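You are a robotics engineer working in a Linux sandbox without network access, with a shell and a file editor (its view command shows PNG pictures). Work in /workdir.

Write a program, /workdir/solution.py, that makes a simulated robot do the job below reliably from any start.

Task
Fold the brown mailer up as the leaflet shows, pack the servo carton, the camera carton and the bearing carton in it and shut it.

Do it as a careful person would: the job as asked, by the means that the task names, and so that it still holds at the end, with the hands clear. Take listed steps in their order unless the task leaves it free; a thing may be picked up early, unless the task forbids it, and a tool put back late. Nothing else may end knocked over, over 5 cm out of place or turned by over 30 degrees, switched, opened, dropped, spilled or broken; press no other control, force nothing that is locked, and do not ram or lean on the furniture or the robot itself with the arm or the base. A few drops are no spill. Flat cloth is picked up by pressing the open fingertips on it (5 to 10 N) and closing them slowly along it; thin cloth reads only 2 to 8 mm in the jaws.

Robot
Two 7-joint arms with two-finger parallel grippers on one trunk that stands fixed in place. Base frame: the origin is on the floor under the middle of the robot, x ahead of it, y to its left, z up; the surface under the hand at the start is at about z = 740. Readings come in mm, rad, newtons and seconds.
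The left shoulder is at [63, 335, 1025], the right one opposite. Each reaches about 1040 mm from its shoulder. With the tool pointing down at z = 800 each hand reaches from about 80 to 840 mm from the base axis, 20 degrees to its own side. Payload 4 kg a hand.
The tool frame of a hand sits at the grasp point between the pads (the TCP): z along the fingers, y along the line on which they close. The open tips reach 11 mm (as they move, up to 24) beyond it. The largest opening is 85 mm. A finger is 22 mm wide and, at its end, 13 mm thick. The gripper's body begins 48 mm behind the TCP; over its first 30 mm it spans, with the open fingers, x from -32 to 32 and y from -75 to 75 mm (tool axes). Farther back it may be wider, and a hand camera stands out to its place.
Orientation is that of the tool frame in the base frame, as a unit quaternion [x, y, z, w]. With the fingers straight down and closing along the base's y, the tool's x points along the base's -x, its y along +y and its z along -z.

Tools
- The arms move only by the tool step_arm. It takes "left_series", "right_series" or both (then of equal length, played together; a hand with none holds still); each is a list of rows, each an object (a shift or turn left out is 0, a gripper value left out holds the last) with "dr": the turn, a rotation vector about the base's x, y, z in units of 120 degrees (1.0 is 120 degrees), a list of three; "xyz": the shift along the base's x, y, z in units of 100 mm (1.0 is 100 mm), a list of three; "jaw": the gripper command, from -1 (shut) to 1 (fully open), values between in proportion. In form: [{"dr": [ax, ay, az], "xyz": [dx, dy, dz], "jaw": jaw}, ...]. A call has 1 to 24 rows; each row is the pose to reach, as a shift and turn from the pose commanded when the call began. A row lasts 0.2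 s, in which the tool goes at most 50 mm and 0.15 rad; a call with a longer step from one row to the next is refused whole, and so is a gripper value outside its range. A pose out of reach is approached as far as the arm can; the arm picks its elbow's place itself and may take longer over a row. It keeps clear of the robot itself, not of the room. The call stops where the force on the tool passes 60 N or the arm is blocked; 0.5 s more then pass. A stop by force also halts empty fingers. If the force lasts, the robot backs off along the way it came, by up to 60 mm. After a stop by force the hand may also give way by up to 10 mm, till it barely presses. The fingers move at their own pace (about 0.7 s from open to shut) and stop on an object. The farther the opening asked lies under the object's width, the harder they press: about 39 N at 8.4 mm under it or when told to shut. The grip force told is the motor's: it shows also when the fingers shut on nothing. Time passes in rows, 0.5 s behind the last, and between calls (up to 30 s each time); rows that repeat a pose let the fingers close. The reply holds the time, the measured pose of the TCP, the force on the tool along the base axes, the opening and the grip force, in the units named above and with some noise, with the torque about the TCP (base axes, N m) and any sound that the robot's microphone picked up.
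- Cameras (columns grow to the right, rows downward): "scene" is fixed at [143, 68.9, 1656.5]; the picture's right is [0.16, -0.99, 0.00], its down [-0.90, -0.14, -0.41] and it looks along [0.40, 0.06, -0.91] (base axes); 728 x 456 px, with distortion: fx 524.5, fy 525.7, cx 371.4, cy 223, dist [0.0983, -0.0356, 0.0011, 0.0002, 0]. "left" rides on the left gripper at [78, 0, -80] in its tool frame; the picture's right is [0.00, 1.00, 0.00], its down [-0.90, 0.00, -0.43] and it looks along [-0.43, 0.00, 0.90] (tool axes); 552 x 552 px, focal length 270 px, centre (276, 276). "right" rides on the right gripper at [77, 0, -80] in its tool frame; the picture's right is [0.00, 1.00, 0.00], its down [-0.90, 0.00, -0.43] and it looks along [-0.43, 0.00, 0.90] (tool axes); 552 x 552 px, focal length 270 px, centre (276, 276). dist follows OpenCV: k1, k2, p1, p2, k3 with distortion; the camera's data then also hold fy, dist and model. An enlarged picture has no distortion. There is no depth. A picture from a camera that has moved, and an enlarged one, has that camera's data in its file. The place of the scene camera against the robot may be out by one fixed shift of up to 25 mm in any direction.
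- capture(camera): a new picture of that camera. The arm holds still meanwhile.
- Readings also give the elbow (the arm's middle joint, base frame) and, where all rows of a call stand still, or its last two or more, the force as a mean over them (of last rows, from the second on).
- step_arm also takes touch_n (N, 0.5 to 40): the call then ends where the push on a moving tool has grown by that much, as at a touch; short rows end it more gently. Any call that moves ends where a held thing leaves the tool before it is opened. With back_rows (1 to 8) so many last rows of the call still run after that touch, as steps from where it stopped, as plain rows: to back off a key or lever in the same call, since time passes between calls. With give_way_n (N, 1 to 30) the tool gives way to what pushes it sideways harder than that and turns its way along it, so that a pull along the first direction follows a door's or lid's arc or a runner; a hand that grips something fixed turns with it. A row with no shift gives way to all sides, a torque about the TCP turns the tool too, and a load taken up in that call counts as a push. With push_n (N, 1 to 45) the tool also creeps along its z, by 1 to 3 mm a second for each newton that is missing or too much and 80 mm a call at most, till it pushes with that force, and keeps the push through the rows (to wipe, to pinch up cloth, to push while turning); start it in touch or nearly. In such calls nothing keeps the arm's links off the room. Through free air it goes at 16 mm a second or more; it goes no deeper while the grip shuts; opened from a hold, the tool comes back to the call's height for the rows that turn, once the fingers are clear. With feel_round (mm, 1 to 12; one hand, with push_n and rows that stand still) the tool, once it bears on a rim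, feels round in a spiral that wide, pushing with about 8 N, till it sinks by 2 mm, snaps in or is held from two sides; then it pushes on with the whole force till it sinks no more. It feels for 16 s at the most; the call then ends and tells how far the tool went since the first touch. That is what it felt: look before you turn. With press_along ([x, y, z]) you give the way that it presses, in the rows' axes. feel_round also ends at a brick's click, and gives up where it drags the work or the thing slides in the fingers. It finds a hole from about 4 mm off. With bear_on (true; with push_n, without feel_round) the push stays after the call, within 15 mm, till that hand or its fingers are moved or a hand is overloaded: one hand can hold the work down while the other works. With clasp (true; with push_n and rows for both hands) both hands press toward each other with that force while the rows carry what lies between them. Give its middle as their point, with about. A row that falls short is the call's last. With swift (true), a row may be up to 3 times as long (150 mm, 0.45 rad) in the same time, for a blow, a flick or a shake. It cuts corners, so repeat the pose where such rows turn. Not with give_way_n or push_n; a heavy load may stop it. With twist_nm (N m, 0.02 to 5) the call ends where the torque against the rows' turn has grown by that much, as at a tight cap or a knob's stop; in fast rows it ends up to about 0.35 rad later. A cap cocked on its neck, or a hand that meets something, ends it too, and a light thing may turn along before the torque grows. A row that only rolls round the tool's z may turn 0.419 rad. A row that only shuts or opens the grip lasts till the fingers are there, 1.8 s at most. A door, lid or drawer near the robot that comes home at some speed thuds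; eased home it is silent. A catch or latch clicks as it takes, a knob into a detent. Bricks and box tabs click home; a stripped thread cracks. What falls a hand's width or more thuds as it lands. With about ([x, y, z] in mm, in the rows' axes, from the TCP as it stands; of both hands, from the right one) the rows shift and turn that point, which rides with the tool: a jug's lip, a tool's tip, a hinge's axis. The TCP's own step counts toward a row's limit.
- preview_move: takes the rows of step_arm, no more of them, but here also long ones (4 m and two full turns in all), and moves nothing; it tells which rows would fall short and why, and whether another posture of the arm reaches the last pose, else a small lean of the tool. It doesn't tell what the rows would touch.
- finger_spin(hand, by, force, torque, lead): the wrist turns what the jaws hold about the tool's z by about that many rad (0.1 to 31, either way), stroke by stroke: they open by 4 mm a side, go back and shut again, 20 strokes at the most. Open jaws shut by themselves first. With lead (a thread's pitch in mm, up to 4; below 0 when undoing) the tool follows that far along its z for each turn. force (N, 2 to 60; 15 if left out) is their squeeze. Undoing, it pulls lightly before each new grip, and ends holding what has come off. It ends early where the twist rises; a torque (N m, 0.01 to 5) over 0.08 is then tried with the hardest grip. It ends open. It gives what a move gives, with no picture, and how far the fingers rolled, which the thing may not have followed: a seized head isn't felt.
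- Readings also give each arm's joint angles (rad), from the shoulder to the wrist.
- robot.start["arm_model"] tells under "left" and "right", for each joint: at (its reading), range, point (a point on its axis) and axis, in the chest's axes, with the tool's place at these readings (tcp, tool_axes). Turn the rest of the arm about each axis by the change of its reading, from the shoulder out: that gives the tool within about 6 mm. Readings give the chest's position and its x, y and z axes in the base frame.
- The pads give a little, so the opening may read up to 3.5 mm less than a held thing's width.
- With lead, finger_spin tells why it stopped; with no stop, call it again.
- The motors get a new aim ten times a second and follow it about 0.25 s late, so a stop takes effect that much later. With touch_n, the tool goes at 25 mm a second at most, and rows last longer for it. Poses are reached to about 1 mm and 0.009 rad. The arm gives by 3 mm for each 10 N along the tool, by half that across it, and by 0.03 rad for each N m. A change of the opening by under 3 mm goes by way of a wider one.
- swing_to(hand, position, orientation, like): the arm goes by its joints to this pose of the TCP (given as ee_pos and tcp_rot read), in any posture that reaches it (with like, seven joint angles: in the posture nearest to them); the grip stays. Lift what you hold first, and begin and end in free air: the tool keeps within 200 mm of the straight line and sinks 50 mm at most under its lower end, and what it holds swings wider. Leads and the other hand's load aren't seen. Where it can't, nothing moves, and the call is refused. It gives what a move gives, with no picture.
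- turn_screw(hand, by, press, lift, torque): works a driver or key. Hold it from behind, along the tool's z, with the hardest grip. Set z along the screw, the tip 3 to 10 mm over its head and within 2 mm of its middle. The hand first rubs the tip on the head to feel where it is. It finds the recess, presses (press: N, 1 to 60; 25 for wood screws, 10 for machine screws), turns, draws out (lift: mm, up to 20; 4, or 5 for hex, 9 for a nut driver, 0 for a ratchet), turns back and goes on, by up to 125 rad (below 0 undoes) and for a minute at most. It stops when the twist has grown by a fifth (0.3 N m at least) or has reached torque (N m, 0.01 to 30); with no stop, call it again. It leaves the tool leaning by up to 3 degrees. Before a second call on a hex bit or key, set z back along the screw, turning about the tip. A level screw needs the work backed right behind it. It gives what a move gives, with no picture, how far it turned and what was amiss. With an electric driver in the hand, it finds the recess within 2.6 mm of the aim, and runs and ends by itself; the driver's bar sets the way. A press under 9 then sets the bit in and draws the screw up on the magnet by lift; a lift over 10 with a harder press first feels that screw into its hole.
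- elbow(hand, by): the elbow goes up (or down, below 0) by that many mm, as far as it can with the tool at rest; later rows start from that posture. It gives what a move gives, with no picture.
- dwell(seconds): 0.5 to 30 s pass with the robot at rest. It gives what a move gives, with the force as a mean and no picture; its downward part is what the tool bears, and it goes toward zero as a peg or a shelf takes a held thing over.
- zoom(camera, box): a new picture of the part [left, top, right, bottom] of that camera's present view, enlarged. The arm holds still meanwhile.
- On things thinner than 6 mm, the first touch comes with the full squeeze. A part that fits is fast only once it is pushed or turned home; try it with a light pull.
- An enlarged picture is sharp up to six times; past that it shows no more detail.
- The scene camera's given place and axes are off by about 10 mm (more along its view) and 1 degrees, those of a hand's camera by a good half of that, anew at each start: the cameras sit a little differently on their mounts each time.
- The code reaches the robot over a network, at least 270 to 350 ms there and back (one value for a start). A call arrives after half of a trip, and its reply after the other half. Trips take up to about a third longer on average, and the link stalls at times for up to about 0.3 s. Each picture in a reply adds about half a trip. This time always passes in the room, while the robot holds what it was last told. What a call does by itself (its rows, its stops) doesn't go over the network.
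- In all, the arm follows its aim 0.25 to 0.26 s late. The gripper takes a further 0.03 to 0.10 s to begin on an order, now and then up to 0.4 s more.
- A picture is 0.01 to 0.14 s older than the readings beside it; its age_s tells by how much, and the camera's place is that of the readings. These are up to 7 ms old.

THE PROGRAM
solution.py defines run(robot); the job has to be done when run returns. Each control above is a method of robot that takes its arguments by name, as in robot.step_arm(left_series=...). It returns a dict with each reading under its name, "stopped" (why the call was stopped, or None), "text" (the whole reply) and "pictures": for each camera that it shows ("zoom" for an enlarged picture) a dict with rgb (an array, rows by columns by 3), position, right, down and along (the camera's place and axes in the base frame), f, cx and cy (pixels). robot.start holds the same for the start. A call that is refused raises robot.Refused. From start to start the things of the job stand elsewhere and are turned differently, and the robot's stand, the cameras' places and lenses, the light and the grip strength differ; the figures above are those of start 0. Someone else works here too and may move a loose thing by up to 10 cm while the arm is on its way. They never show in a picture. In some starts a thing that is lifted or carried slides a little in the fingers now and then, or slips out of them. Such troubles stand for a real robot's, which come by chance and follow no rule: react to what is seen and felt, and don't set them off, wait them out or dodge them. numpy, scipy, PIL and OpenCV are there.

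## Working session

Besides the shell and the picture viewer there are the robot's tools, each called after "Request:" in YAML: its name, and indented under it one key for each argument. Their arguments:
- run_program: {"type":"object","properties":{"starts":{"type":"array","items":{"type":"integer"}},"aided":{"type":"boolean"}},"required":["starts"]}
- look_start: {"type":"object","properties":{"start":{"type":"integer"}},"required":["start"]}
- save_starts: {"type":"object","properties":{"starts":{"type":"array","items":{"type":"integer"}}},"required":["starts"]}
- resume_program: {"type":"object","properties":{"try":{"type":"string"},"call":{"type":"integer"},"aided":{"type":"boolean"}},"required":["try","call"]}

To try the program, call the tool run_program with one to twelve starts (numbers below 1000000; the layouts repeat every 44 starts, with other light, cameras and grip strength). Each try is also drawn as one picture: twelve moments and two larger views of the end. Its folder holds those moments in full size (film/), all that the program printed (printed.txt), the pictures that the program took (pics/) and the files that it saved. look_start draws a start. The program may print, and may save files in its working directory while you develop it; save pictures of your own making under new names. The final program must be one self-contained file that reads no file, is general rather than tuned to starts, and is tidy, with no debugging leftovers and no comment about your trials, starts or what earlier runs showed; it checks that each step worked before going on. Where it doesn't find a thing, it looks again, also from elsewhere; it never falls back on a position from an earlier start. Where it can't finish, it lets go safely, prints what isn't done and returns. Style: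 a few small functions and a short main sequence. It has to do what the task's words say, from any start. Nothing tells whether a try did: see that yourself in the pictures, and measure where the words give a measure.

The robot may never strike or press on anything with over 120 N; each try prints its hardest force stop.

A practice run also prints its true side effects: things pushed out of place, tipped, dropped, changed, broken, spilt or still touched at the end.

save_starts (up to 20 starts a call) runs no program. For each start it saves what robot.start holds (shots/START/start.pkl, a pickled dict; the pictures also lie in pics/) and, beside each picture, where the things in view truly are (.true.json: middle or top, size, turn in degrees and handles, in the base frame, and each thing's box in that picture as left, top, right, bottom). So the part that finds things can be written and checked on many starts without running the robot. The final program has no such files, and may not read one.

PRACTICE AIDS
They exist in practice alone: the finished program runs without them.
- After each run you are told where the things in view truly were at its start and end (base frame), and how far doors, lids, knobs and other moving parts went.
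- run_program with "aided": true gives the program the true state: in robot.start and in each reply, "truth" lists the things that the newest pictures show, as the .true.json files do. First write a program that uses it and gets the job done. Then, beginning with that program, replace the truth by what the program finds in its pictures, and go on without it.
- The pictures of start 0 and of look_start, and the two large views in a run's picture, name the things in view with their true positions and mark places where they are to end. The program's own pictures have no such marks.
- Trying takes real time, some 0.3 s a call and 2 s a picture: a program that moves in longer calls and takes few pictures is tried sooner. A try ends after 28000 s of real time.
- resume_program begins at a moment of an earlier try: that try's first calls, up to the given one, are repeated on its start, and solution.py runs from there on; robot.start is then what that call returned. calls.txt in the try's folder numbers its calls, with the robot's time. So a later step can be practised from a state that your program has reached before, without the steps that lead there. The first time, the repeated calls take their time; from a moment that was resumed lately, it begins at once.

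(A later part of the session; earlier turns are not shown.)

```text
truly, at the end (base frame, mm): brown mailer middle [483.0, 146.0, 741.0], turned -74.0 degrees; servo carton middle [485.0, 151.0, 753.0], turned 16.0 degrees; claw link middle [395.0, 495.0, 757.0], turned -90.0 degrees; pin cap middle [395.0, 418.0, 752.0], turned 90.0 degrees; gear arm middle [460.0, 495.0, 757.0], turned -90.0 degrees; pin cap middle [460.0, 418.0, 752.0], turned 90.0 degrees; brown mailer right wall top middle [507.0, 65.0, 802.0], turned to 84.1 degrees (shut 90.0, open 0.0); parts board middle [510.0, 470.0, 747.0], turned -90.0 degrees; brown mailer right front ear middle [480.0, 57.0, 769.0], turned to 89.5 degrees (shut 90.0, open 0.0); brown mailer right outer wall middle [507.0, 62.0, 772.0], turned to 89.6 degrees (shut 90.0, open 0.0); brown mailer right inner wall middle [506.0, 68.0, 773.0], turned to 95.2 degrees (shut 90.0, open 0.0); brown mailer right lid wing middle [512.0, 75.0, 779.0], turned to 92.6 degrees (shut 90.0, open 0.0); brown mailer left wall top middle [460.0, 227.0, 802.0], turned to 84.0 degrees (shut 90.0, open 0.0); right claw finger middle [582.0, 512.0, 764.0], turned -90.0 degrees; brown mailer tuck flap middle [440.0, 134.0, 775.0], turned to 82.9 degrees (shut 90.0, open 0.0); brown mailer front wall middle [435.0, 132.0, 771.0], turned to 91.2 degrees (shut 90.0, open 0.0)
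truly, parts that move: brown mailer left back ear turns from 90 (shut) to 0 (open) degrees: 0 at the start, -0.9 to 147.4 on the way, 89.4 at the end; brown mailer left lid wing turns from 90 (shut) to 0 (open) degrees: 0 at the start, 0 to 163.9 on the way, 90.7 at the end; brown mailer left outer wall turns from 90 (shut) to 0 (open) degrees: -0 at the start, -0.1 to 90.5 on the way, 89.6 at the end; brown mailer left wall top turns from 90 (shut) to 0 (open) degrees: -0 at the start, -2.8 to 87.9 on the way, 84 at the end; brown mailer back wall turns from 90 (shut) to 0 (open) degrees: -0 at the start, -0 to 141.9 on the way, 83.5 at the end; brown mailer left inner wall turns from 90 (shut) to 0 (open) degrees: -0 at the start, -0 to 124.3 on the way, 95.2 at the end; brown mailer lid turns from 90 (shut) to 0 (open) degrees: -0 at the start, -3.3 to 97.8 on the way, 96.2 at the end; brown mailer left front ear turns from 90 (shut) to 0 (open) degrees: -0 at the start, -13.2 to 152.5 on the way, 90.3 at the end
shut: the lid crease stands at 52 degrees
The mailer is folded, packed and shut.

start 8: the program ran to its end; ended at 1245 s after 575 calls; force stops 1, the hardest at 60 N; side effects: none; picture: runs/065_start8/film.png
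truly, at the start (base frame, mm): brown mailer middle [328.0, 199.0, 741.0], turned -113.0 degrees; servo carton middle [623.0, -79.0, 750.0], turned 13.0 degrees; brown mailer inside top [331.0, 198.0, 742.0], turned -113.0 degrees; camera carton middle [506.0, -87.0, 748.0], turned -2.0 degrees; bearing carton middle [594.0, -4.0, 748.0], turned 97.0 degrees; brown mailer left back ear middle [443.0, 266.0, 741.0], turned to 0.0 degrees (shut 90.0, open 0.0); brown mailer left lid wing middle [516.0, 228.0, 741.0], turned to 0.0 degrees (shut 90.0, open 0.0); brown mailer left inner wall middle [399.0, 368.0, 741.0], turned to -0.0 degrees (shut 90.0, open 0.0); brown mailer left wall top middle [386.0, 338.0, 741.0], turned to -0.0 degrees (shut 90.0, open 0.0); brown mailer left outer wall middle [373.0, 307.0, 741.0], turned to -0.0 degrees (shut 90.0, open 0.0); gear cover middle [488.0, 528.0, 756.0], turned -90.0 degrees; leaflet middle [740.0, 181.0, 873.0], turned -91.0 degrees; brown mailer lid middle [477.0, 136.0, 741.0], turned to -0.0 degrees (shut 90.0, open 0.0); brown mailer back wall middle [403.0, 167.0, 741.0], turned to -0.0 degrees (shut 90.0, open 0.0); pin cap middle [360.0, 518.0, 752.0], turned 90.0 degrees; brown mailer left front ear middle [295.0, 328.0, 741.0], turned to -0.0 degrees (shut 90.0, open 0.0)
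truly, at the end (base frame, mm): brown mailer middle [473.0, 133.0, 741.0], turned -80.0 degrees; servo carton middle [476.0, 138.0, 753.0], turned 10.0 degrees; camera carton middle [502.0, 93.0, 750.0], turned 10.0 degrees; pin cap middle [360.0, 518.0, 752.0], turned 90.0 degrees; pin cap middle [295.0, 518.0, 752.0], turned 90.0 degrees; brown mailer right wall top middle [489.0, 50.0, 802.0], turned to 84.0 degrees (shut 90.0, open 0.0); gear arm middle [360.0, 595.0, 757.0], turned -90.0 degrees; gear cover middle [488.0, 528.0, 756.0], turned -90.0 degrees; parts board middle [410.0, 570.0, 747.0], turned -90.0 degrees; brown mailer right front ear middle [460.0, 45.0, 770.0], turned to 89.5 degrees (shut 90.0, open 0.0); claw link middle [295.0, 595.0, 757.0], turned -90.0 degrees; brown mailer right outer wall middle [489.0, 47.0, 772.0], turned to 89.6 degrees (shut 90.0, open 0.0); brown mailer right lid wing middle [488.0, 58.0, 777.0], turned to 91.9 degrees (shut 90.0, open 0.0); brown mailer right inner wall middle [488.0, 53.0, 773.0], turned to 95.3 degrees (shut 90.0, open 0.0); right claw finger middle [482.0, 612.0, 764.0], turned -90.0 degrees; brown mailer lid middle [474.0, 133.0, 800.0], turned to 92.0 degrees (shut 90.0, open 0.0)
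truly, parts that move: brown mailer left back ear turns from 90 (shut) to 0 (open) degrees: 0 at the start, -1.1 to 151.8 on the way, 89.5 at the end; brown mailer left lid wing turns from 90 (shut) to 0 (open) degrees: 0 at the start, 0 to 165.5 on the way, 91.1 at the end; brown mailer left inner wall turns from 90 (shut) to 0 (open) degrees: -0 at the start, -0 to 126.2 on the way, 98.3 at the end; brown mailer left wall top turns from 90 (shut) to 0 (open) degrees: -0 at the start, -2.7 to 83.9 on the way, 81 at the end; brown mailer left outer wall turns from 90 (shut) to 0 (open) degrees: -0 at the start, -0.1 to 90.8 on the way, 89.6 at the end; brown mailer lid turns from 90 (shut) to 0 (open) degrees: -0 at the start, -0.3 to 92 on the way, 92 at the end; brown mailer back wall turns from 90 (shut) to 0 (open) degrees: -0 at the start, -0.1 to 90.4 on the way, 90.4 at the end; brown mailer left front ear turns from 90 (shut) to 0 (open) degrees: -0 at the start, -18.8 to 142 on the way, 89.5 at the end
The mailer is folded, packed and shut.

start 14: the program ran to its end; ended at 1396 s after 628 calls; force stops 0; side effects: none; picture: runs/065_start14/film.png
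truly, at the start (base frame, mm): brown mailer middle [423.0, 299.0, 741.0], turned -109.0 degrees; servo carton middle [405.0, -16.0, 750.0], turned -57.0 degrees; brown mailer inside top [427.0, 298.0, 742.0], turned -109.0 degrees; camera carton middle [483.0, -92.0, 748.0], turned 90.0 degrees; bearing carton middle [542.0, -15.0, 748.0], turned 90.0 degrees; gear cover middle [538.0, 578.0, 756.0], turned -90.0 degrees; brown mailer left inner wall middle [484.0, 472.0, 741.0], turned to -0.0 degrees (shut 90.0, open 0.0); brown mailer left wall top middle [473.0, 441.0, 741.0], turned to -0.0 degrees (shut 90.0, open 0.0); pin cap middle [410.0, 568.0, 752.0], turned 90.0 degrees; brown mailer left outer wall middle [462.0, 410.0, 741.0], turned to -0.0 degrees (shut 90.0, open 0.0); brown mailer left back ear middle [534.0, 373.0, 741.0], turned to 0.0 degrees (shut 90.0, open 0.0); parts board middle [460.0, 620.0, 747.0], turned -90.0 degrees; right claw finger middle [532.0, 662.0, 764.0], turned -90.0 degrees; brown mailer left front ear middle [383.0, 426.0, 741.0], turned to -0.0 degrees (shut 90.0, open 0.0); gear arm middle [410.0, 645.0, 757.0], turned -90.0 degrees; pin cap middle [345.0, 568.0, 752.0], turned 90.0 degrees
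truly, at the end (base frame, mm): brown mailer middle [506.0, 196.0, 741.0], turned -77.0 degrees; servo carton middle [509.0, 202.0, 753.0], turned 12.0 degrees; pin cap middle [345.0, 568.0, 752.0], turned 90.0 degrees; brown mailer left wall top middle [488.0, 279.0, 802.0], turned to 81.8 degrees (shut 90.0, open 0.0); claw link middle [345.0, 645.0, 757.0], turned -90.0 degrees; parts board middle [460.0, 620.0, 747.0], turned -90.0 degrees; blue lead middle [421.0, -265.0, 742.0]; brown mailer left front ear middle [460.0, 273.0, 770.0], turned to 89.5 degrees (shut 90.0, open 0.0); gear cover middle [538.0, 578.0, 756.0], turned -90.0 degrees; brown mailer left outer wall middle [487.0, 282.0, 772.0], turned to 89.6 degrees (shut 90.0, open 0.0); brown mailer left lid wing middle [497.0, 274.0, 780.0], turned to 89.3 degrees (shut 90.0, open 0.0); brown mailer left inner wall middle [488.0, 276.0, 773.0], turned to 97.5 degrees (shut 90.0, open 0.0); brown mailer right wall top middle [524.0, 114.0, 802.0], turned to 82.5 degrees (shut 90.0, open 0.0); brown mailer left back ear middle [519.0, 286.0, 772.0], turned to 89.4 degrees (shut 90.0, open 0.0); blue plug middle [529.0, -235.0, 745.0], turned -90.0 degrees; brown mailer right front ear middle [497.0, 108.0, 770.0], turned to 89.5 degrees (shut 90.0, open 0.0)
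truly, parts that move: brown mailer left inner wall turns from 90 (shut) to 0 (open) degrees: -0 at the start, -0 to 125.9 on the way, 97.5 at the end; brown mailer left wall top turns from 90 (shut) to 0 (open) degrees: -0 at the start, -3.2 to 84 on the way, 81.8 at the end; brown mailer left outer wall turns from 90 (shut) to 0 (open) degrees: -0 at the start, -0 to 90.5 on the way, 89.6 at the end; brown mailer left back ear turns from 90 (shut) to 0 (open) degrees: 0 at the start, -1 to 149.1 on the way, 89.4 at the end; brown mailer left front ear turns from 90 (shut) to 0 (open) degrees: -0 at the start, -11.2 to 148.4 on the way, 89.5 at the end; brown mailer front wall turns from 90 (shut) to 0 (open) degrees: 0 at the start, 0 to 143.8 on the way, 90.9 at the end; brown mailer right outer wall turns from 90 (shut) to 0 (open) degrees: -0 at the start, -0 to 90.6 on the way, 89.6 at the end; brown mailer right back ear turns from 90 (shut) to 0 (open) degrees: 0 at the start, -4.7 to 147.2 on the way, 89.4 at the end
shut: the lid crease stands at 52 degrees
The mailer is folded, packed and shut.

start 10: the program ran to its end; ended at 1274 s after 595 calls; force stops 0; side effects: none; picture: runs/065_start10/film.png
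truly, at the start (base frame, mm): brown mailer middle [310.0, 168.0, 741.0], turned -88.0 degrees; servo carton middle [544.0, 12.0, 750.0], turned 102.0 degrees; brown mailer inside top [314.0, 169.0, 742.0], turned -88.0 degrees; camera carton middle [411.0, -66.0, 748.0], turned -138.0 degrees; bearing carton middle [492.0, -67.0, 748.0], turned 83.0 degrees; brown mailer left lid wing middle [468.0, 275.0, 741.0], turned to 0.0 degrees (shut 90.0, open 0.0); brown mailer right inner wall middle [317.0, -14.0, 741.0], turned to -0.0 degrees (shut 90.0, open 0.0); brown mailer left back ear middle [385.0, 278.0, 741.0], turned to 0.0 degrees (shut 90.0, open 0.0); brown mailer lid middle [471.0, 175.0, 741.0], turned to -0.0 degrees (shut 90.0, open 0.0); blue plug middle [478.0, -285.0, 745.0], turned -90.0 degrees; brown mailer right back ear middle [394.0, 65.0, 741.0], turned to 0.0 degrees (shut 90.0, open 0.0); brown mailer right wall top middle [316.0, 18.0, 741.0], turned to -0.0 degrees (shut 90.0, open 0.0); brown mailer right lid wing middle [476.0, 76.0, 741.0], turned to 0.0 degrees (shut 90.0, open 0.0); brown mailer tuck flap middle [548.0, 178.0, 741.0], turned to -0.0 degrees (shut 90.0, open 0.0); brown mailer back wall middle [391.0, 172.0, 741.0], turned to -0.0 degrees (shut 90.0, open 0.0); brown mailer right outer wall middle [315.0, 51.0, 741.0], turned to -0.0 degrees (shut 90.0, open 0.0)
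truly, at the end (base frame, mm): brown mailer middle [499.0, 193.0, 741.0], turned -81.0 degrees; servo carton middle [500.0, 196.0, 753.0], turned -169.0 degrees; camera carton middle [527.0, 152.0, 750.0], turned -171.0 degrees; pin cap middle [360.0, 518.0, 752.0], turned 90.0 degrees; pin cap middle [295.0, 518.0, 752.0], turned 90.0 degrees; gear arm middle [360.0, 595.0, 757.0], turned -90.0 degrees; gear cover middle [488.0, 528.0, 756.0], turned -90.0 degrees; parts board middle [410.0, 570.0, 747.0], turned -90.0 degrees; claw link middle [295.0, 595.0, 757.0], turned -90.0 degrees; brown mailer left wall top middle [487.0, 276.0, 802.0], turned to 83.2 degrees (shut 90.0, open 0.0); right claw finger middle [482.0, 612.0, 764.0], turned -90.0 degrees; brown mailer right wall top middle [512.0, 109.0, 802.0], turned to 84.5 degrees (shut 90.0, open 0.0); brown mailer left outer wall middle [486.0, 279.0, 772.0], turned to 89.6 degrees (shut 90.0, open 0.0); brown mailer left lid wing middle [489.0, 269.0, 777.0], turned to 90.6 degrees (shut 90.0, open 0.0); brown mailer left inner wall middle [487.0, 273.0, 773.0], turned to 96.1 degrees (shut 90.0, open 0.0); brown mailer right front ear middle [483.0, 105.0, 770.0], turned to 89.4 degrees (shut 90.0, open 0.0)
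truly, parts that move: brown mailer left lid wing turns from 90 (shut) to 0 (open) degrees: 0 at the start, 0 to 163.5 on the way, 90.6 at the end; brown mailer right inner wall turns from 90 (shut) to 0 (open) degrees: -0 at the start, -0 to 127.7 on the way, 94.8 at the end; brown mailer left back ear turns from 90 (shut) to 0 (open) degrees: 0 at the start, -1.1 to 146.9 on the way, 90 at the end; brown mailer lid turns from 90 (shut) to 0 (open) degrees: -0 at the start, -1 to 91.8 on the way, 91.7 at the end; brown mailer right back ear turns from 90 (shut) to 0 (open) degrees: 0 at the start, -6.3 to 147.9 on the way, 89.4 at the end; brown mailer right wall top turns from 90 (shut) to 0 (open) degrees: -0 at the start, -3.6 to 89.2 on the way, 84.5 at the end; brown mailer right lid wing turns from 90 (shut) to 0 (open) degrees: 0 at the start, 0 to 163.2 on the way, 89.4 at the end; brown mailer tuck flap turns from 90 (shut) to 0 (open) degrees: -0 at the start, -39.5 to 112.9 on the way, 87.8 at the end
raise_front: the front crease stands at 1 degrees
The mailer is folded, packed and shut.
```

```bash
cd /workdir; W=170 dev/lg 065 'FAILED|STOP|SHORT'; python3 dev/o9.py 065
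```

```text
== 065_start5
== 065_start6
#426 FAILED the bearing carton is not in the fingers [-16 221 142] F[0 0 0] [ -20 -220   46] F[-1  0 -1] [-66.  59. -91. 105.  53.  76. 136.] [  2.  61. -68.  99.  78.  6
== 065_start8
#148 STOP stopped in row 2 (right hand): the force on the tool passed its limit at 60 N (the readings are from [276  12  -1] F[0 0 0] [ 5 -7  2] F[-1  0  1]
== 065_start10
#95 FAILED the front crease stands at 1 degrees [28 18  1] F[ 0  1 23] [-139  -29   30] F[ 0  0 -1] [ -18.   65.  -73.  130.   80.   62. -109.] [ 41.  61. -65.  98.  61. 
== 065_start14
#577 FAILED the lid crease stands at 52 degrees [-14  96  59] F[ 2  1 29] [  93 -107  151] F[0 0 1] [ -52.   61.  -74.  114.   57.   48. -145.] [  2.  71. -73.  53.  38. 
== 065_start15
#86 FAILED the front crease stands at 0 degrees [28 19  1] F[-2  3 24] [-141  -30   30] F[0 0 0] [ -17.   71.  -70.   93.   71.   70. -134.] [  5.  78. -83.  78.  77.  86
#118 FAILED the front crease stands at 0 degrees [29 18  1] F[-3  2 23] [-141  -28   31] F[ 0 -1  0] [ -17.   71.  -70.   93.   71.   70. -134.] [  5.  78. -83.  78.  76.
#150 FAILED the front crease stands at 0 degrees [30 20  1] F[-2  3 26] [-143  -28   31] F[ 0 -1  1] [ -18.   71.  -70.   93.   71.   70. -134.] [  5.  78. -83.  78.  76.
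#183 FAILED the front crease stands at 0 degrees [29 19  1] F[-4  2 24] [-142  -30   31] F[0 0 1] [ -17.   71.  -69.   93.   70.   70. -133.] [  5.  77. -83.  78.  76.  8
== 065_start25
#78 STOP stopped in row 4 (left hand): the force on the tool passed its limit at 60 N (the readings are from  [33 22  2] F[0 0 4] [-120  -29    3] F[0 0 0]
#83 FAILED the front crease stands at 0 degrees [27 20  0] F[-2  2 24] [-144  -27   30] F[-1  0  0] [  -7.   64.  -71.  126.   78.   61. -117.] [ 32.  65. -77. 111.  70. 
#110 FAILED the front crease stands at -0 degrees [30 19  0] F[-1  3 24] [-141  -28   32] F[0 1 0] [  -8.   64.  -71.  125.   78.   61. -117.] [ 31.  65. -78. 111.  70.  
== 065_start29
#49 FAILED the front crease stands at 0 degrees [-141   28   31] F[0 0 0] [ 27 -20   1] F[-3 -5 24] [ -34.   67.  -74.   98.   68.   72. -144.] [  23.   77.  -66.   56.  
#83 FAILED the front crease stands at -0 degrees [-137   32   34] F[1 0 1] [ 28 -19   1] F[-3 -3 23] [ -33.   67.  -74.   97.   68.   73. -143.] [  23.   77.  -67.   56. 
#112 FAILED the front crease stands at -0 degrees [-143   27   32] F[0 0 0] [ 27 -17   1] F[-3 -5 23] [ -34.   67.  -74.   97.   68.   73. -143.] [  24.   78.  -67.   54.
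#146 FAILED the front crease stands at -0 degrees [-139   29   35] F[0 1 0] [ 30 -17   1] F[-2 -4 23] [ -34.   67.  -74.   97.   68.   72. -143.] [  24.   77.  -65.   54.
== 065_start37
#75 SHORT right [ 0. -0.  9.  0. -0.  0.] [ 45.  72. -72.  85.  70.  74.  39.]
#76 SHORT right [-11.   3.   9.   0.  -0.   0.] [ 45.  72. -72.  85.  70.  74.  39.]
== 065_start38
#545 FAILED the lid crease stands at 52 degrees [-14  93  60] F[ 0  1 29] [  94 -106  150] F[ 0  0 -1] [ -43.   49.  -65.  122.   53.   33. -156.] [ -4.  70. -74.  59.  3
== 065_start43
== 065_start66
#41 FAILED the servo carton is not in the fingers [-320   61  279] F[0 1 0] [ 219 -281   53] F[0 0 0] [ -77.   51. -110.  102.   48.   98.  145.] [-20.  66. -81. 112.  78
#90 FAILED the front crease stands at -0 degrees [-143   30   32] F[ 0 -1  0] [ 30 -15   0] F[-2 -4 23] [-41.  71. -84. 111.  75.  78. 147.] [  30.   80.  -65.   39.   64
#122 FAILED the front crease stands at 0 degrees [-140   30   32] F[ 0 -1  0] [ 29 -17   0] F[-2 -4 25] [-41.  71. -83. 111.  75.  78. 147.] [  31.   80.  -65.   39.   65
#154 FAILED the front crease stands at -0 degrees [-143   26   33] F[-1  0  0] [ 28 -20   0] F[-1 -4 24] [-41.  70. -83. 111.  74.  76. 148.] [  30.   80.  -66.   40.   6
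#187 FAILED the front crease stands at 0 degrees [-144   30   32] F[-1  0  1] [ 29 -19   0] F[-2 -3 24] [-41.  68. -79. 110.  72.  73. 136.] [  30.   80.  -64.   39.   63
19:26
065_start10 l ('88', '82') z14 F15 o7.6/17 CLICK[-1]
065_start10 r ('88', '83') z14 F11 o8.2/19 CLICK[-1]
065_start14 l ('86', '82') z14 F8 o8.1/18 CLICK[0]
065_start14 r ('86', '83') z12 F10 o8.1/16  | z10 F10 o8.1/39 CLICK[-1]
065_start25 l ('89', '83') z14 F12 o8.1/18 CLICK[-1]
065_start25 r ('89', '83') z12 F7 o7.9/11 CLICK[-1]
065_start37 l ('89', '78') z13 F12 o8.0/20  | z12 F10 o8.0/36 CLICK[0]
065_start37 r ('88', '83') z15 F12 o7.8/37  | z13 F10 o7.9/37 CLICK[-1]
065_start38 l ('87', '83') z14 F11 o8.0/31 CLICK[-1]
065_start38 r ('87', '83') z15 F11 o7.9/12 CLICK[-1]
065_start43 l ('87', '80') z14 F9 o8.1/17  | z13 F6 o8.0/20 CLICK[0]
065_start43 r ('87', '83') z14 F11 o8.2/20  | z12 F7 o8.1/20 CLICK[-1]
/065_start5 l ('88', '83') z14 F17 o8.6/19 CLICK[-1]
/065_start5 r ('88', '83') z14 F10 o7.7/21 CLICK[-1]
/065_start6 l ('87', '81') z13 F14 o7.8/20  | z12 F11 o8.0/38 CLICK[-1]
/065_start6 r ('87', '83') z12 F10 o8.1/38 CLICK[-1]
/065_start8 l ('85', '82') z14 F11 o7.7/40 CLICK[-1]
/065_start8 r ('84', '83') z14 F12 o7.8/28 CLICK[-1]
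```

```bash
cd /workdir; ls; ls dev dev/src; wc -l dev/src/*.py; cat dev/src/g_fold.py
```

```text
__pycache__
dev
pics
runs
shots
solution.py
start0
dev:
J
base.py
blank.png
col.py
debug.py
e1.py
e2.py
e3.py
e4.py
e5.py
e6.py
e7.py
e8.py
e9.py
ed.py
k1.py
k2.py
k3.py
k4.py
k5.py
k6.py
k7.py
kin.py
lay.py
layouts.pk
leaf.png
lg
lib0.py
lib1.py
mk
o1.py
o2.py
o3.py
o4.py
o5.py
o6.py
o7.py
o8.py
o9.py
outl.py
ov.py
p
pp.py
rect.png
rect.py
s.png
sheet.py
sheet0.png
sheet1.png
sheet2.png
sheet3.png
sim.pk
sim.py
src
src_054
src_057
src_058
src_060
steps.py
steps_050.py
summ.py
t_survey.py
tr.py
util.py
v1.py
v2.py
v3.py
v4.py
v5.py
v6.py
v7.py
v8.py
x_back.py
x_lock.py
x_short.py
x_swing.py

dev/src:
a_geometry.py
b_vision.py
c_hands.py
d_plan.py
e_look.py
f_cartons.py
g_fold.py
h_main.py
  183 dev/src/a_geometry.py
  264 dev/src/b_vision.py
  230 dev/src/c_hands.py
  124 dev/src/d_plan.py
  101 dev/src/e_look.py
  147 dev/src/f_cartons.py
  346 dev/src/g_fold.py
   70 dev/src/h_main.py
 1465 total
# ---------------------------------------------------------------- folding

def retire(hand):
    """Takes a hand out of the other's way, to the side of the mailer."""
    hand.let_go()
    q = hand.placed(pose(-20, 220, 140, 0, 10))
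    if not hand.is_at(q, 15):
        hand.travel(q)


def hold(hand, post, height, force=24):
    """Holds the mailer down with the fingertips at this pose."""
    if not np.array_equal(hand.post, post):
        hand.let_go()
        approach(hand, post, height)
        hand.work(post + shift(z=8), mm=25, sync=True)
        hand.work(post, mm=4)
        hand.bear(force)
        hand.post = post
    hand.keep_bearing()


def hold_floor(hand):
    if not hand.bearing:
        retire(hand.other)
    hold(hand, pose(-3, 15, 5, 0, 15), 130, 34)


def hold_ridge(hand):
    def astride(x, y, z):
        return pose(x, y, z, 0, 18, 90, 40)

    if not hand.bearing:
        retire(hand.other)
        retire(hand)
        hand.travel(hand.placed(astride(-25, 220, 140)))
        approach(hand, astride(-25, 105, 100))
        hand.work(astride(-25, 93, 69), mm=25)
    hold(hand, astride(-15, 93, 61), 69, 30)


def lift_edge(hand, edge, out, length, azimuth):
    """Bends a flat panel up by pushing its free edge toward its crease and raising it along an arc."""
    def arc(angle, push):
        inward = length * (1 - cos(angle)) + push * cos(angle) - 11 * cos(skew) - 13 * sin(skew)
        height = (length - .3 * push) * sin(angle) - sink * cos(angle)
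        return pose(*(edge - vec(*out) * inward), height, azimuth=azimuth)

    push, sink, skew = -7, 1.5, abs(wrap(azimuth, 90))
    approach(hand, arc(0, push), 90)
    hand.work(arc(0, push) + shift(z=7), mm=25, rest=1, sync=True)
    hand.sync()
    for _ in range(9):
        hand.work(arc(0, push), mm=3, rest=2)
        against, bearing = hand.force()[:2] @ hand.rig.mailer.along(out[0], out[1] * hand.side), hand.force()[2]
        if against > 13 and (bearing > 3 or sink == 5):
            break
        sink = min(sink + np.clip(6 - bearing, 0, 5) / 3, 5)
        if bearing > 2 or sink == 5:
            push = np.clip(push + np.clip(15 - against, 0, 7) / 1.2, 5, 22)
    hand.work(*[arc(angle, push) for angle in range(3, 61, 3)])
    hand.work(arc(60, -5), arc(30, -25))


def raise_front(rig):
    """Lifts the front wall's edge, then sweeps the wall well past upright so that it stays up."""
    def sweep(angle):
        x = 62 + 46 * cos(angle) + sin(angle) + 15 * max(cos(angle), 0)
        return pose(-x, 45 * s, 1 + 46 * sin(angle) - cos(angle), azimuth=azimuth)

    hand, post = roles_for_front(rig)
    s = np.sign(post[1])
    azimuth = easy_azimuth(hand, [(-130, 30 * s, 0), (-70, 40 * s, 50), (0, 45 * s, 130)])
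    if rig.mailer.angles['front'] < 20:
        hold(hand.other, pose(30, 20 * s, 2, azimuth=0, gap=70), 90)
        lift_edge(hand, (-112, 30 * s), (-1, 0), 61, azimuth)
        confirm(hand, 'front', 25, 20)
    hold(hand.other, post, 45)
    approach(hand, sweep(22) + shift(x=-8), 60)
    hand.work(sweep(22) + shift(x=-8), mm=25, sync=True)
    hand.work(*map(sweep, range(24, 143, 6)), rest=2)
    hand.work(sweep(144), sweep(152))
    rig.wait(15)
    hand.work(*map(sweep, (140, 125, 110, 95, 80, 70)))
    hand.rise(105)
    hand.work(pose(0, 45 * s, 130, azimuth=azimuth, gap=60))
    rig.mailer.expect({'left front ear': -8, 'right front ear': -8}, 4)
    confirm(hand, 'front', 85, 70)
    clear_hands(rig)


def go_home(hand):
    hand.travel(home(hand), max(hand.rig.mailer.rim()[:, 2].max() + 30, 110))


def clear_hands(rig):
    """Takes both hands home, the one that holds the mailer down last."""
    for hand in sorted(rig.hands, key=lambda hand: hand.bearing):
        go_home(hand)


def carry(hand, spot):
    """Drags the mailer to this place, a quarter turn at a time: by its front wall, or by a locked side."""
    rig = hand.rig
    for _ in range(5):
        if rig.mailer.near(spot, 20, 5):
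            return
        clear_hands(rig)
        way = way_between(rig.table, rig.mailer.spot, spot)
        way = [Frame(*step) for step in way if abs(step[2] - way[0, 2]) < 100]
        s = min((1, -1), key=lambda s: abs(posture(hand.side, way[len(way) // 2].at(-53, 0, 42, azimuth=90 * s))[6]))
        locked = rig.mailer.angles[f'{hand.name} outer'] > 80
        pinch = pose(-28, 84.5 * hand.side, 44, -14) if locked else pose(-53, -35 * s, 42, azimuth=90 * s)
        mirrored = pinch * (1, hand.side, 1, 1, 1, hand.side, 1)
        approach(hand, with_gap(mirrored, 45), 100)
        hand.work(with_gap(mirrored, 45), mm=25, sync=True)
        hand.work(mirrored, rest=3)
        hand.work(mirrored + shift(z=8))
        hand.move(*[step.at(*pinch + shift(z=8)) for step in way[1:]], way[-1].at(*pinch), mm=20, sync=False)
        hand.move(way[-1].at(*with_gap(pinch, 30)), rest=2)
        hand.rise(110)
        rig.mailer.spot = way[-1].spot
        look(rig, [hand.view()])
    raise Failed('the mailer does not stay where it is put')


def raise_back(hand):
    """Lifts the tuck, pinches it and swings the lid with the back wall well past upright."""
    def arc(angle, gap=0):
        lean = -np.clip((angle - 85) / 2.2, 0, 26)
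        radius = 160.2 + np.interp(angle, [0, 10, 45], [0, 2, 0])
        return pose(51 + radius * cos(angle) + 27 * sin(lean), 15, 1 + radius * sin(angle) + 27 * cos(lean),
                    lean, 0, -90, gap)

    rig, angles = hand.rig, hand.rig.mailer.angles
    first = np.clip(angles['back'] + .6 * angles['lid'], 0, 85)
    straddle = arc(first, 60) + shift(x=27 * cos(first), z=-17 * cos(first))
    if first + angles['tuck'] < 23:
        hold(hand.other, pose(5, 10, 2, gap=70), 90)
        lift_edge(hand, (266, 10), (1, 0), 54.6, 180)
        confirm(hand, 'tuck', 28, 23)
    hold(hand.other, pose(0, 190, 6.6, 0, 25, -90, 65), 90)
    approach(hand, straddle, straddle[2] + 90)
    hand.work(straddle, mm=25, sync=True)
    hand.work(arc(first, 60), mm=5)
    hand.work(arc(first), rest=3)
    hand.work(*[arc(angle) for angle in (3, 6, 9, 12, 16, *range(20, 143, 7), 144, 149) if angle > first])
    rig.wait(20)
    hand.work(*map(arc, range(132, 84, -7)))
    hand.work(arc(86, 60), rest=2, sync=True)
    hand.rise(245)
    hand.work(pose(-10, 15, 245, azimuth=-90, gap=60))
    rig.mailer.expect({'lid': 7, 'tuck': 0, 'left wing': 0, 'right wing': 0}, 4)
    confirm(hand, 'back', 82, 72)
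    clear_hands(rig)


def fold_ear(hand, wall):
    """Sweeps the ear of the front or back wall in over the floor with a leaning finger."""
    def sweep(angle, off=1):
        out, inward = vec(0, 1), vec(-s * sin(82), 0)
        x, y = ((s * 54, 92.6) + (30 * cos(angle) + off * sin(angle)) * out
                + (30 * sin(angle) - off * cos(angle)) * inward)
        return pose(x + s * 11 * np.clip(3 * cos(angle), -1, 1), y, 17, 0, 45)

    s, crease = 1 if wall == 'back' else -1, f'{hand.name} {wall} ear'
    hold_floor(hand.other)
    approach(hand, sweep(0, 19) + shift(y=50), 110)
    hand.work(sweep(0, 19) + shift(y=50, z=30), sweep(0, 19), sync=True)
    hand.lower_elbow()
    hand.work(*map(sweep, np.linspace(0, 155, 20)))
    hand.rig.wait(8)
    hand.work(*map(sweep, np.linspace(155, 90, 5)), sweep(90, 36))
    hand.work(sweep(90, 36) + shift(y=40, z=50), sync=True)
    hand.rig.mailer.expect({wall: 76}, 5)
    confirm(hand, crease, 88, 55, steady=True)


def square_walls(hand):
    """Pushes the front and back walls upright again, as folding the ears leans them out."""
    def tip(x, y, z):
        return pose(x, y, z, 0, 45)

    hold_floor(hand.other)
    approach(hand, tip(-88, 72, 90))
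    hand.work(tip(-88, 72, 40), sync=True)
    hand.work(tip(-61, 72, 40), mm=6, rest=1)
    hand.work(tip(-88, 72, 40), tip(-88, 170, 70), tip(125, 190, 110), tip(125, 112, 110), sync=True)
    hand.work(tip(54, 112, 110), mm=10, rest=1, sync=True)
    hand.work(tip(100, 112, 110), tip(100, 190, 110), mm=15, sync=True)
    hand.rig.mailer.expect({'front': 86}, 3)
    retire(hand)
    confirm(hand, 'back', 82, 72)


def raise_side(hand):
    """Lifts the side's inner wall, pinches it and pulls the outer wall up by it."""
    def arc(angle, gap=0):
        ridge = (angle + 90) / 2
        return pose(-10, 87.2 + 60.6 * cos(angle) + 5.4 * cos(ridge), 29 + 58.6 * sin(angle) + 5.4 * sin(ridge),
                    gap=gap)

    hold_floor(hand.other)
    if hand.rig.mailer.angles[f'{hand.name} inner'] < 18:
        lift_edge(hand, (-24, 212), (0, 1), 61.5, -90)
        confirm(hand, f'{hand.name} inner', 25, 18)
    approach(hand, pose(-10, 181, 11, gap=70), 70)
    hand.work(pose(-10, 181, 11, gap=70), mm=25, sync=True)
    hand.work(arc(0, 70), mm=5)
    hand.work(arc(0), rest=3)
    hand.work(*map(arc, range(5, 91, 5)), rest=2)
    hand.work(arc(75), arc(60), arc(60, 50), rest=2)
    hand.rise(140)
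    retire(hand)
    confirm(hand, f'{hand.name} outer', 42, 30)


def roll_side(hand):
    """Pushes the side upright, and rolls the inner wall over the ears with one finger while
    the other backs the outer wall."""
    def fork(out, z, lean, gap=0):
        return pose(-8, 87.2 + out + gap / 2 * cos(lean), z - gap / 2 * sin(lean), 0, lean, gap=gap)

    def rolled(angle):
        lean, behind = np.interp(angle, [60, 90, 135, 170], [40, 30, 15, 0]), np.interp(angle, [40, 60], [11.3, 0])
        out = -5.4 * sin(angle / 2) - 35 * sin(angle) + cos(angle) + behind * cos(lean)
        z = 61.6 + 5.4 * cos(angle / 2) + 35 * cos(angle) + sin(angle) - behind * sin(lean)
        room = np.interp(angle, [90, 135], [9, 1.5])
        return fork(out, z, lean, np.interp(angle, [15, 55], [0, 1]) * (room - out) / cos(lean))

    approach(hand, fork(135, 50, 40), 150)
    hand.work(fork(135, 50, 40), sync=True)
    hand.work(*[fork(10 + 101 * cos(angle), 101 * sin(angle) - 7, 40) for angle in range(35, 91, 5)], rest=1)
    hand.lower_elbow()
    hand.work(*map(rolled, np.linspace(4, 180, 48)), rest=1)
    hand.work(with_gap(rolled(180), 0), rest=3)
    hand.lower_elbow()


def lock_side(hand):
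    """Rolls the side in, then presses its ridge down and squeezes it till the tab clicks into the floor."""
    def astride(x, z, lean, gap):
        return pose(x, 88.2 - gap / 2, z, lean, gap=gap)

    rig, clicks = hand.rig, hand.rig.clicks
    hold_floor(hand.other)
    roll_side(hand)
    hand.work(astride(-8, 28, 0, 16), astride(33, 32, -37, 16), astride(33, 22, -37, 12), rest=2)
    for z in range(14, 0, -3):
        hand.work(astride(33, z, -37, 12), mm=2, rest=2)
        if hand.force()[2] > 9:
            break
    for depth in (7, 10, 13):
        squeezed = astride(33, z, -37, 0) + shift(y=-3.7)
        hand.work(astride(33, z, -37, 12), squeezed, rest=4)
        hand.work(squeezed - shift(z=depth), mm=2, rest=1)
        hand.work(astride(33, z - depth, -37, 13), rest=3)
        rig.wait(1)
        if rig.clicks > clicks:
            break
    hand.work(astride(33, 30, -37, 20), astride(-8, 90, 0, 30))
    retire(hand)
    locked = {'front ear': 90, 'back ear': 90, 'outer': 90, 'ridge': 85, 'inner': 95}
    locked = {f'{hand.name} {name}': angle for name, angle in locked.items()} | {'front': 86, 'back': 85}
    rig.mailer.expect(locked, 1)
    confirm(hand, f'{hand.name} outer', 90, 82)
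    rig.mailer.expect(locked, .8)


# ---------------------------------------------------------------- shutting

def look_from_behind(hand):
    hold_ridge(hand.other)
    if not hand.is_at(hand.placed(LOOKOUT)):
        hand.travel(hand.placed(LOOKOUT + shift(y=90)))
    approach(hand, LOOKOUT)


def fold_tuck(hand):
    """Pinches the tuck of the upright lid from the side and turns it forward about its crease."""
    def pinch(angle, gap=0, y=58):
        return pose(58 - 26 * sin(angle), y, 161 + 26 * cos(angle), 0, 90, 90 - angle, gap)

    hold_ridge(hand.other)
    approach(hand, OVERLOOK)
    hand.travel(hand.placed(pinch(0, 80, 150)), 240)
    hand.work(pinch(0, 80), mm=25, sync=True)
    hand.work(pinch(0), rest=3)
    hand.work(*map(pinch, range(4, 113, 6)), rest=1)
    hand.work(*map(pinch, range(104, 51, -6)))
    hand.work(pinch(56, 36), rest=2)
    hand.work(pinch(56, 36, 150), mm=25)
    hand.travel(hand.placed(OVERLOOK))
    confirm(hand, 'tuck', 52, 25)


def fold_wing(hand):
    """Bends a wing of the upright lid forward with one finger while the other backs the lid."""
    def fork(rear, out, gap):
        return pose(rear - gap / 2, 83.2 + out, 105, 0, 60, -90, gap)

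    def push(angle):
        pad = (np.interp(angle, [20, 45, 100, 130], (48, 45, 53, 57)) - 38 * sin(angle)
               + np.interp(angle, [75, 100, 130], [11.3, 0, -3]))
        gap = np.interp(angle, [20, 60], [0, 1]) * (np.interp(angle, [100, 140], [69, 58]) - pad)
        return fork(pad + gap, 38 * cos(angle) + sin(angle), gap)

    look_from_behind(hand)
    hand.travel(hand.placed(fork(105, 70, 0)))
    hand.work(fork(105, 38, 0), sync=True)
    hand.work(*map(push, np.linspace(0, 166, 41)), rest=1)
    hand.rig.wait(.5)
    hand.work(*map(push, np.linspace(158, 74, 10)), fork(77, 80, 50))
    hand.work(LOOKOUT + shift(y=70), sync=True)
    hand.travel(hand.placed(LOOKOUT))
    confirm(hand, f'{hand.name} wing', 90, 75, steady=True)


def shut(hand):
    """Tips the lid forward, guides the tuck in behind the front wall and presses the lid down."""
    def on_lid(slope, along, lean, gap, off=1, tilt=8):
        x = 55 - along * cos(slope) + off * sin(slope) - gap / 2 * cos(lean)
        z = 61.6 + along * sin(slope) + off * cos(slope) + gap / 2 * sin(lean) + 11 * sin(tilt)
        return pose(x, 15, z, lean, tilt, -90, gap)

    def behind(slope, off=1):
        return on_lid(slope, 88, 0, 0, off + 11.3 * sin(slope), np.interp(slope, [45, 80], [8, 22]))

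    rig = hand.rig
    look_from_behind(hand)
    rig.station = None
    hand.work(behind(96, 17), mm=25)
    hand.work(*map(behind, np.linspace(96, 43, 14)), on_lid(37, 99, 0, 0), rest=1)
    hand.work(on_lid(43, 89, 0, 46), rest=3)
    hand.work(on_lid(43, 70, -12, 36), mm=3, rest=1)
    hand.work(*[on_lid(slope, 70, slope - 55, 36) for slope in range(41, 22, -2)], rest=1)
    hand.work(on_lid(22, 70, -10, 50), on_lid(20, 70, 0, 60), mm=4, rest=1)
    hand.work(*[on_lid(slope, 70, 0, 60) for slope in np.linspace(20, -3, 9)], rest=2)
    rig.wait(5)
    hand.travel(hand.placed(pose(-82, 30, 50, azimuth=-90)), 110)
    hand.work(pose(-61, 30, 50, azimuth=-90), mm=4, rest=2)
    hand.work(pose(-82, 30, 50, azimuth=-90))
    hand.travel(hand.placed(LOOKOUT))
    rig.mailer.expect({'front': 90, 'back': 88, 'tuck': 88}, 1.5)
    confirm(hand, 'lid', 92, 85)
    clear_hands(rig)
```

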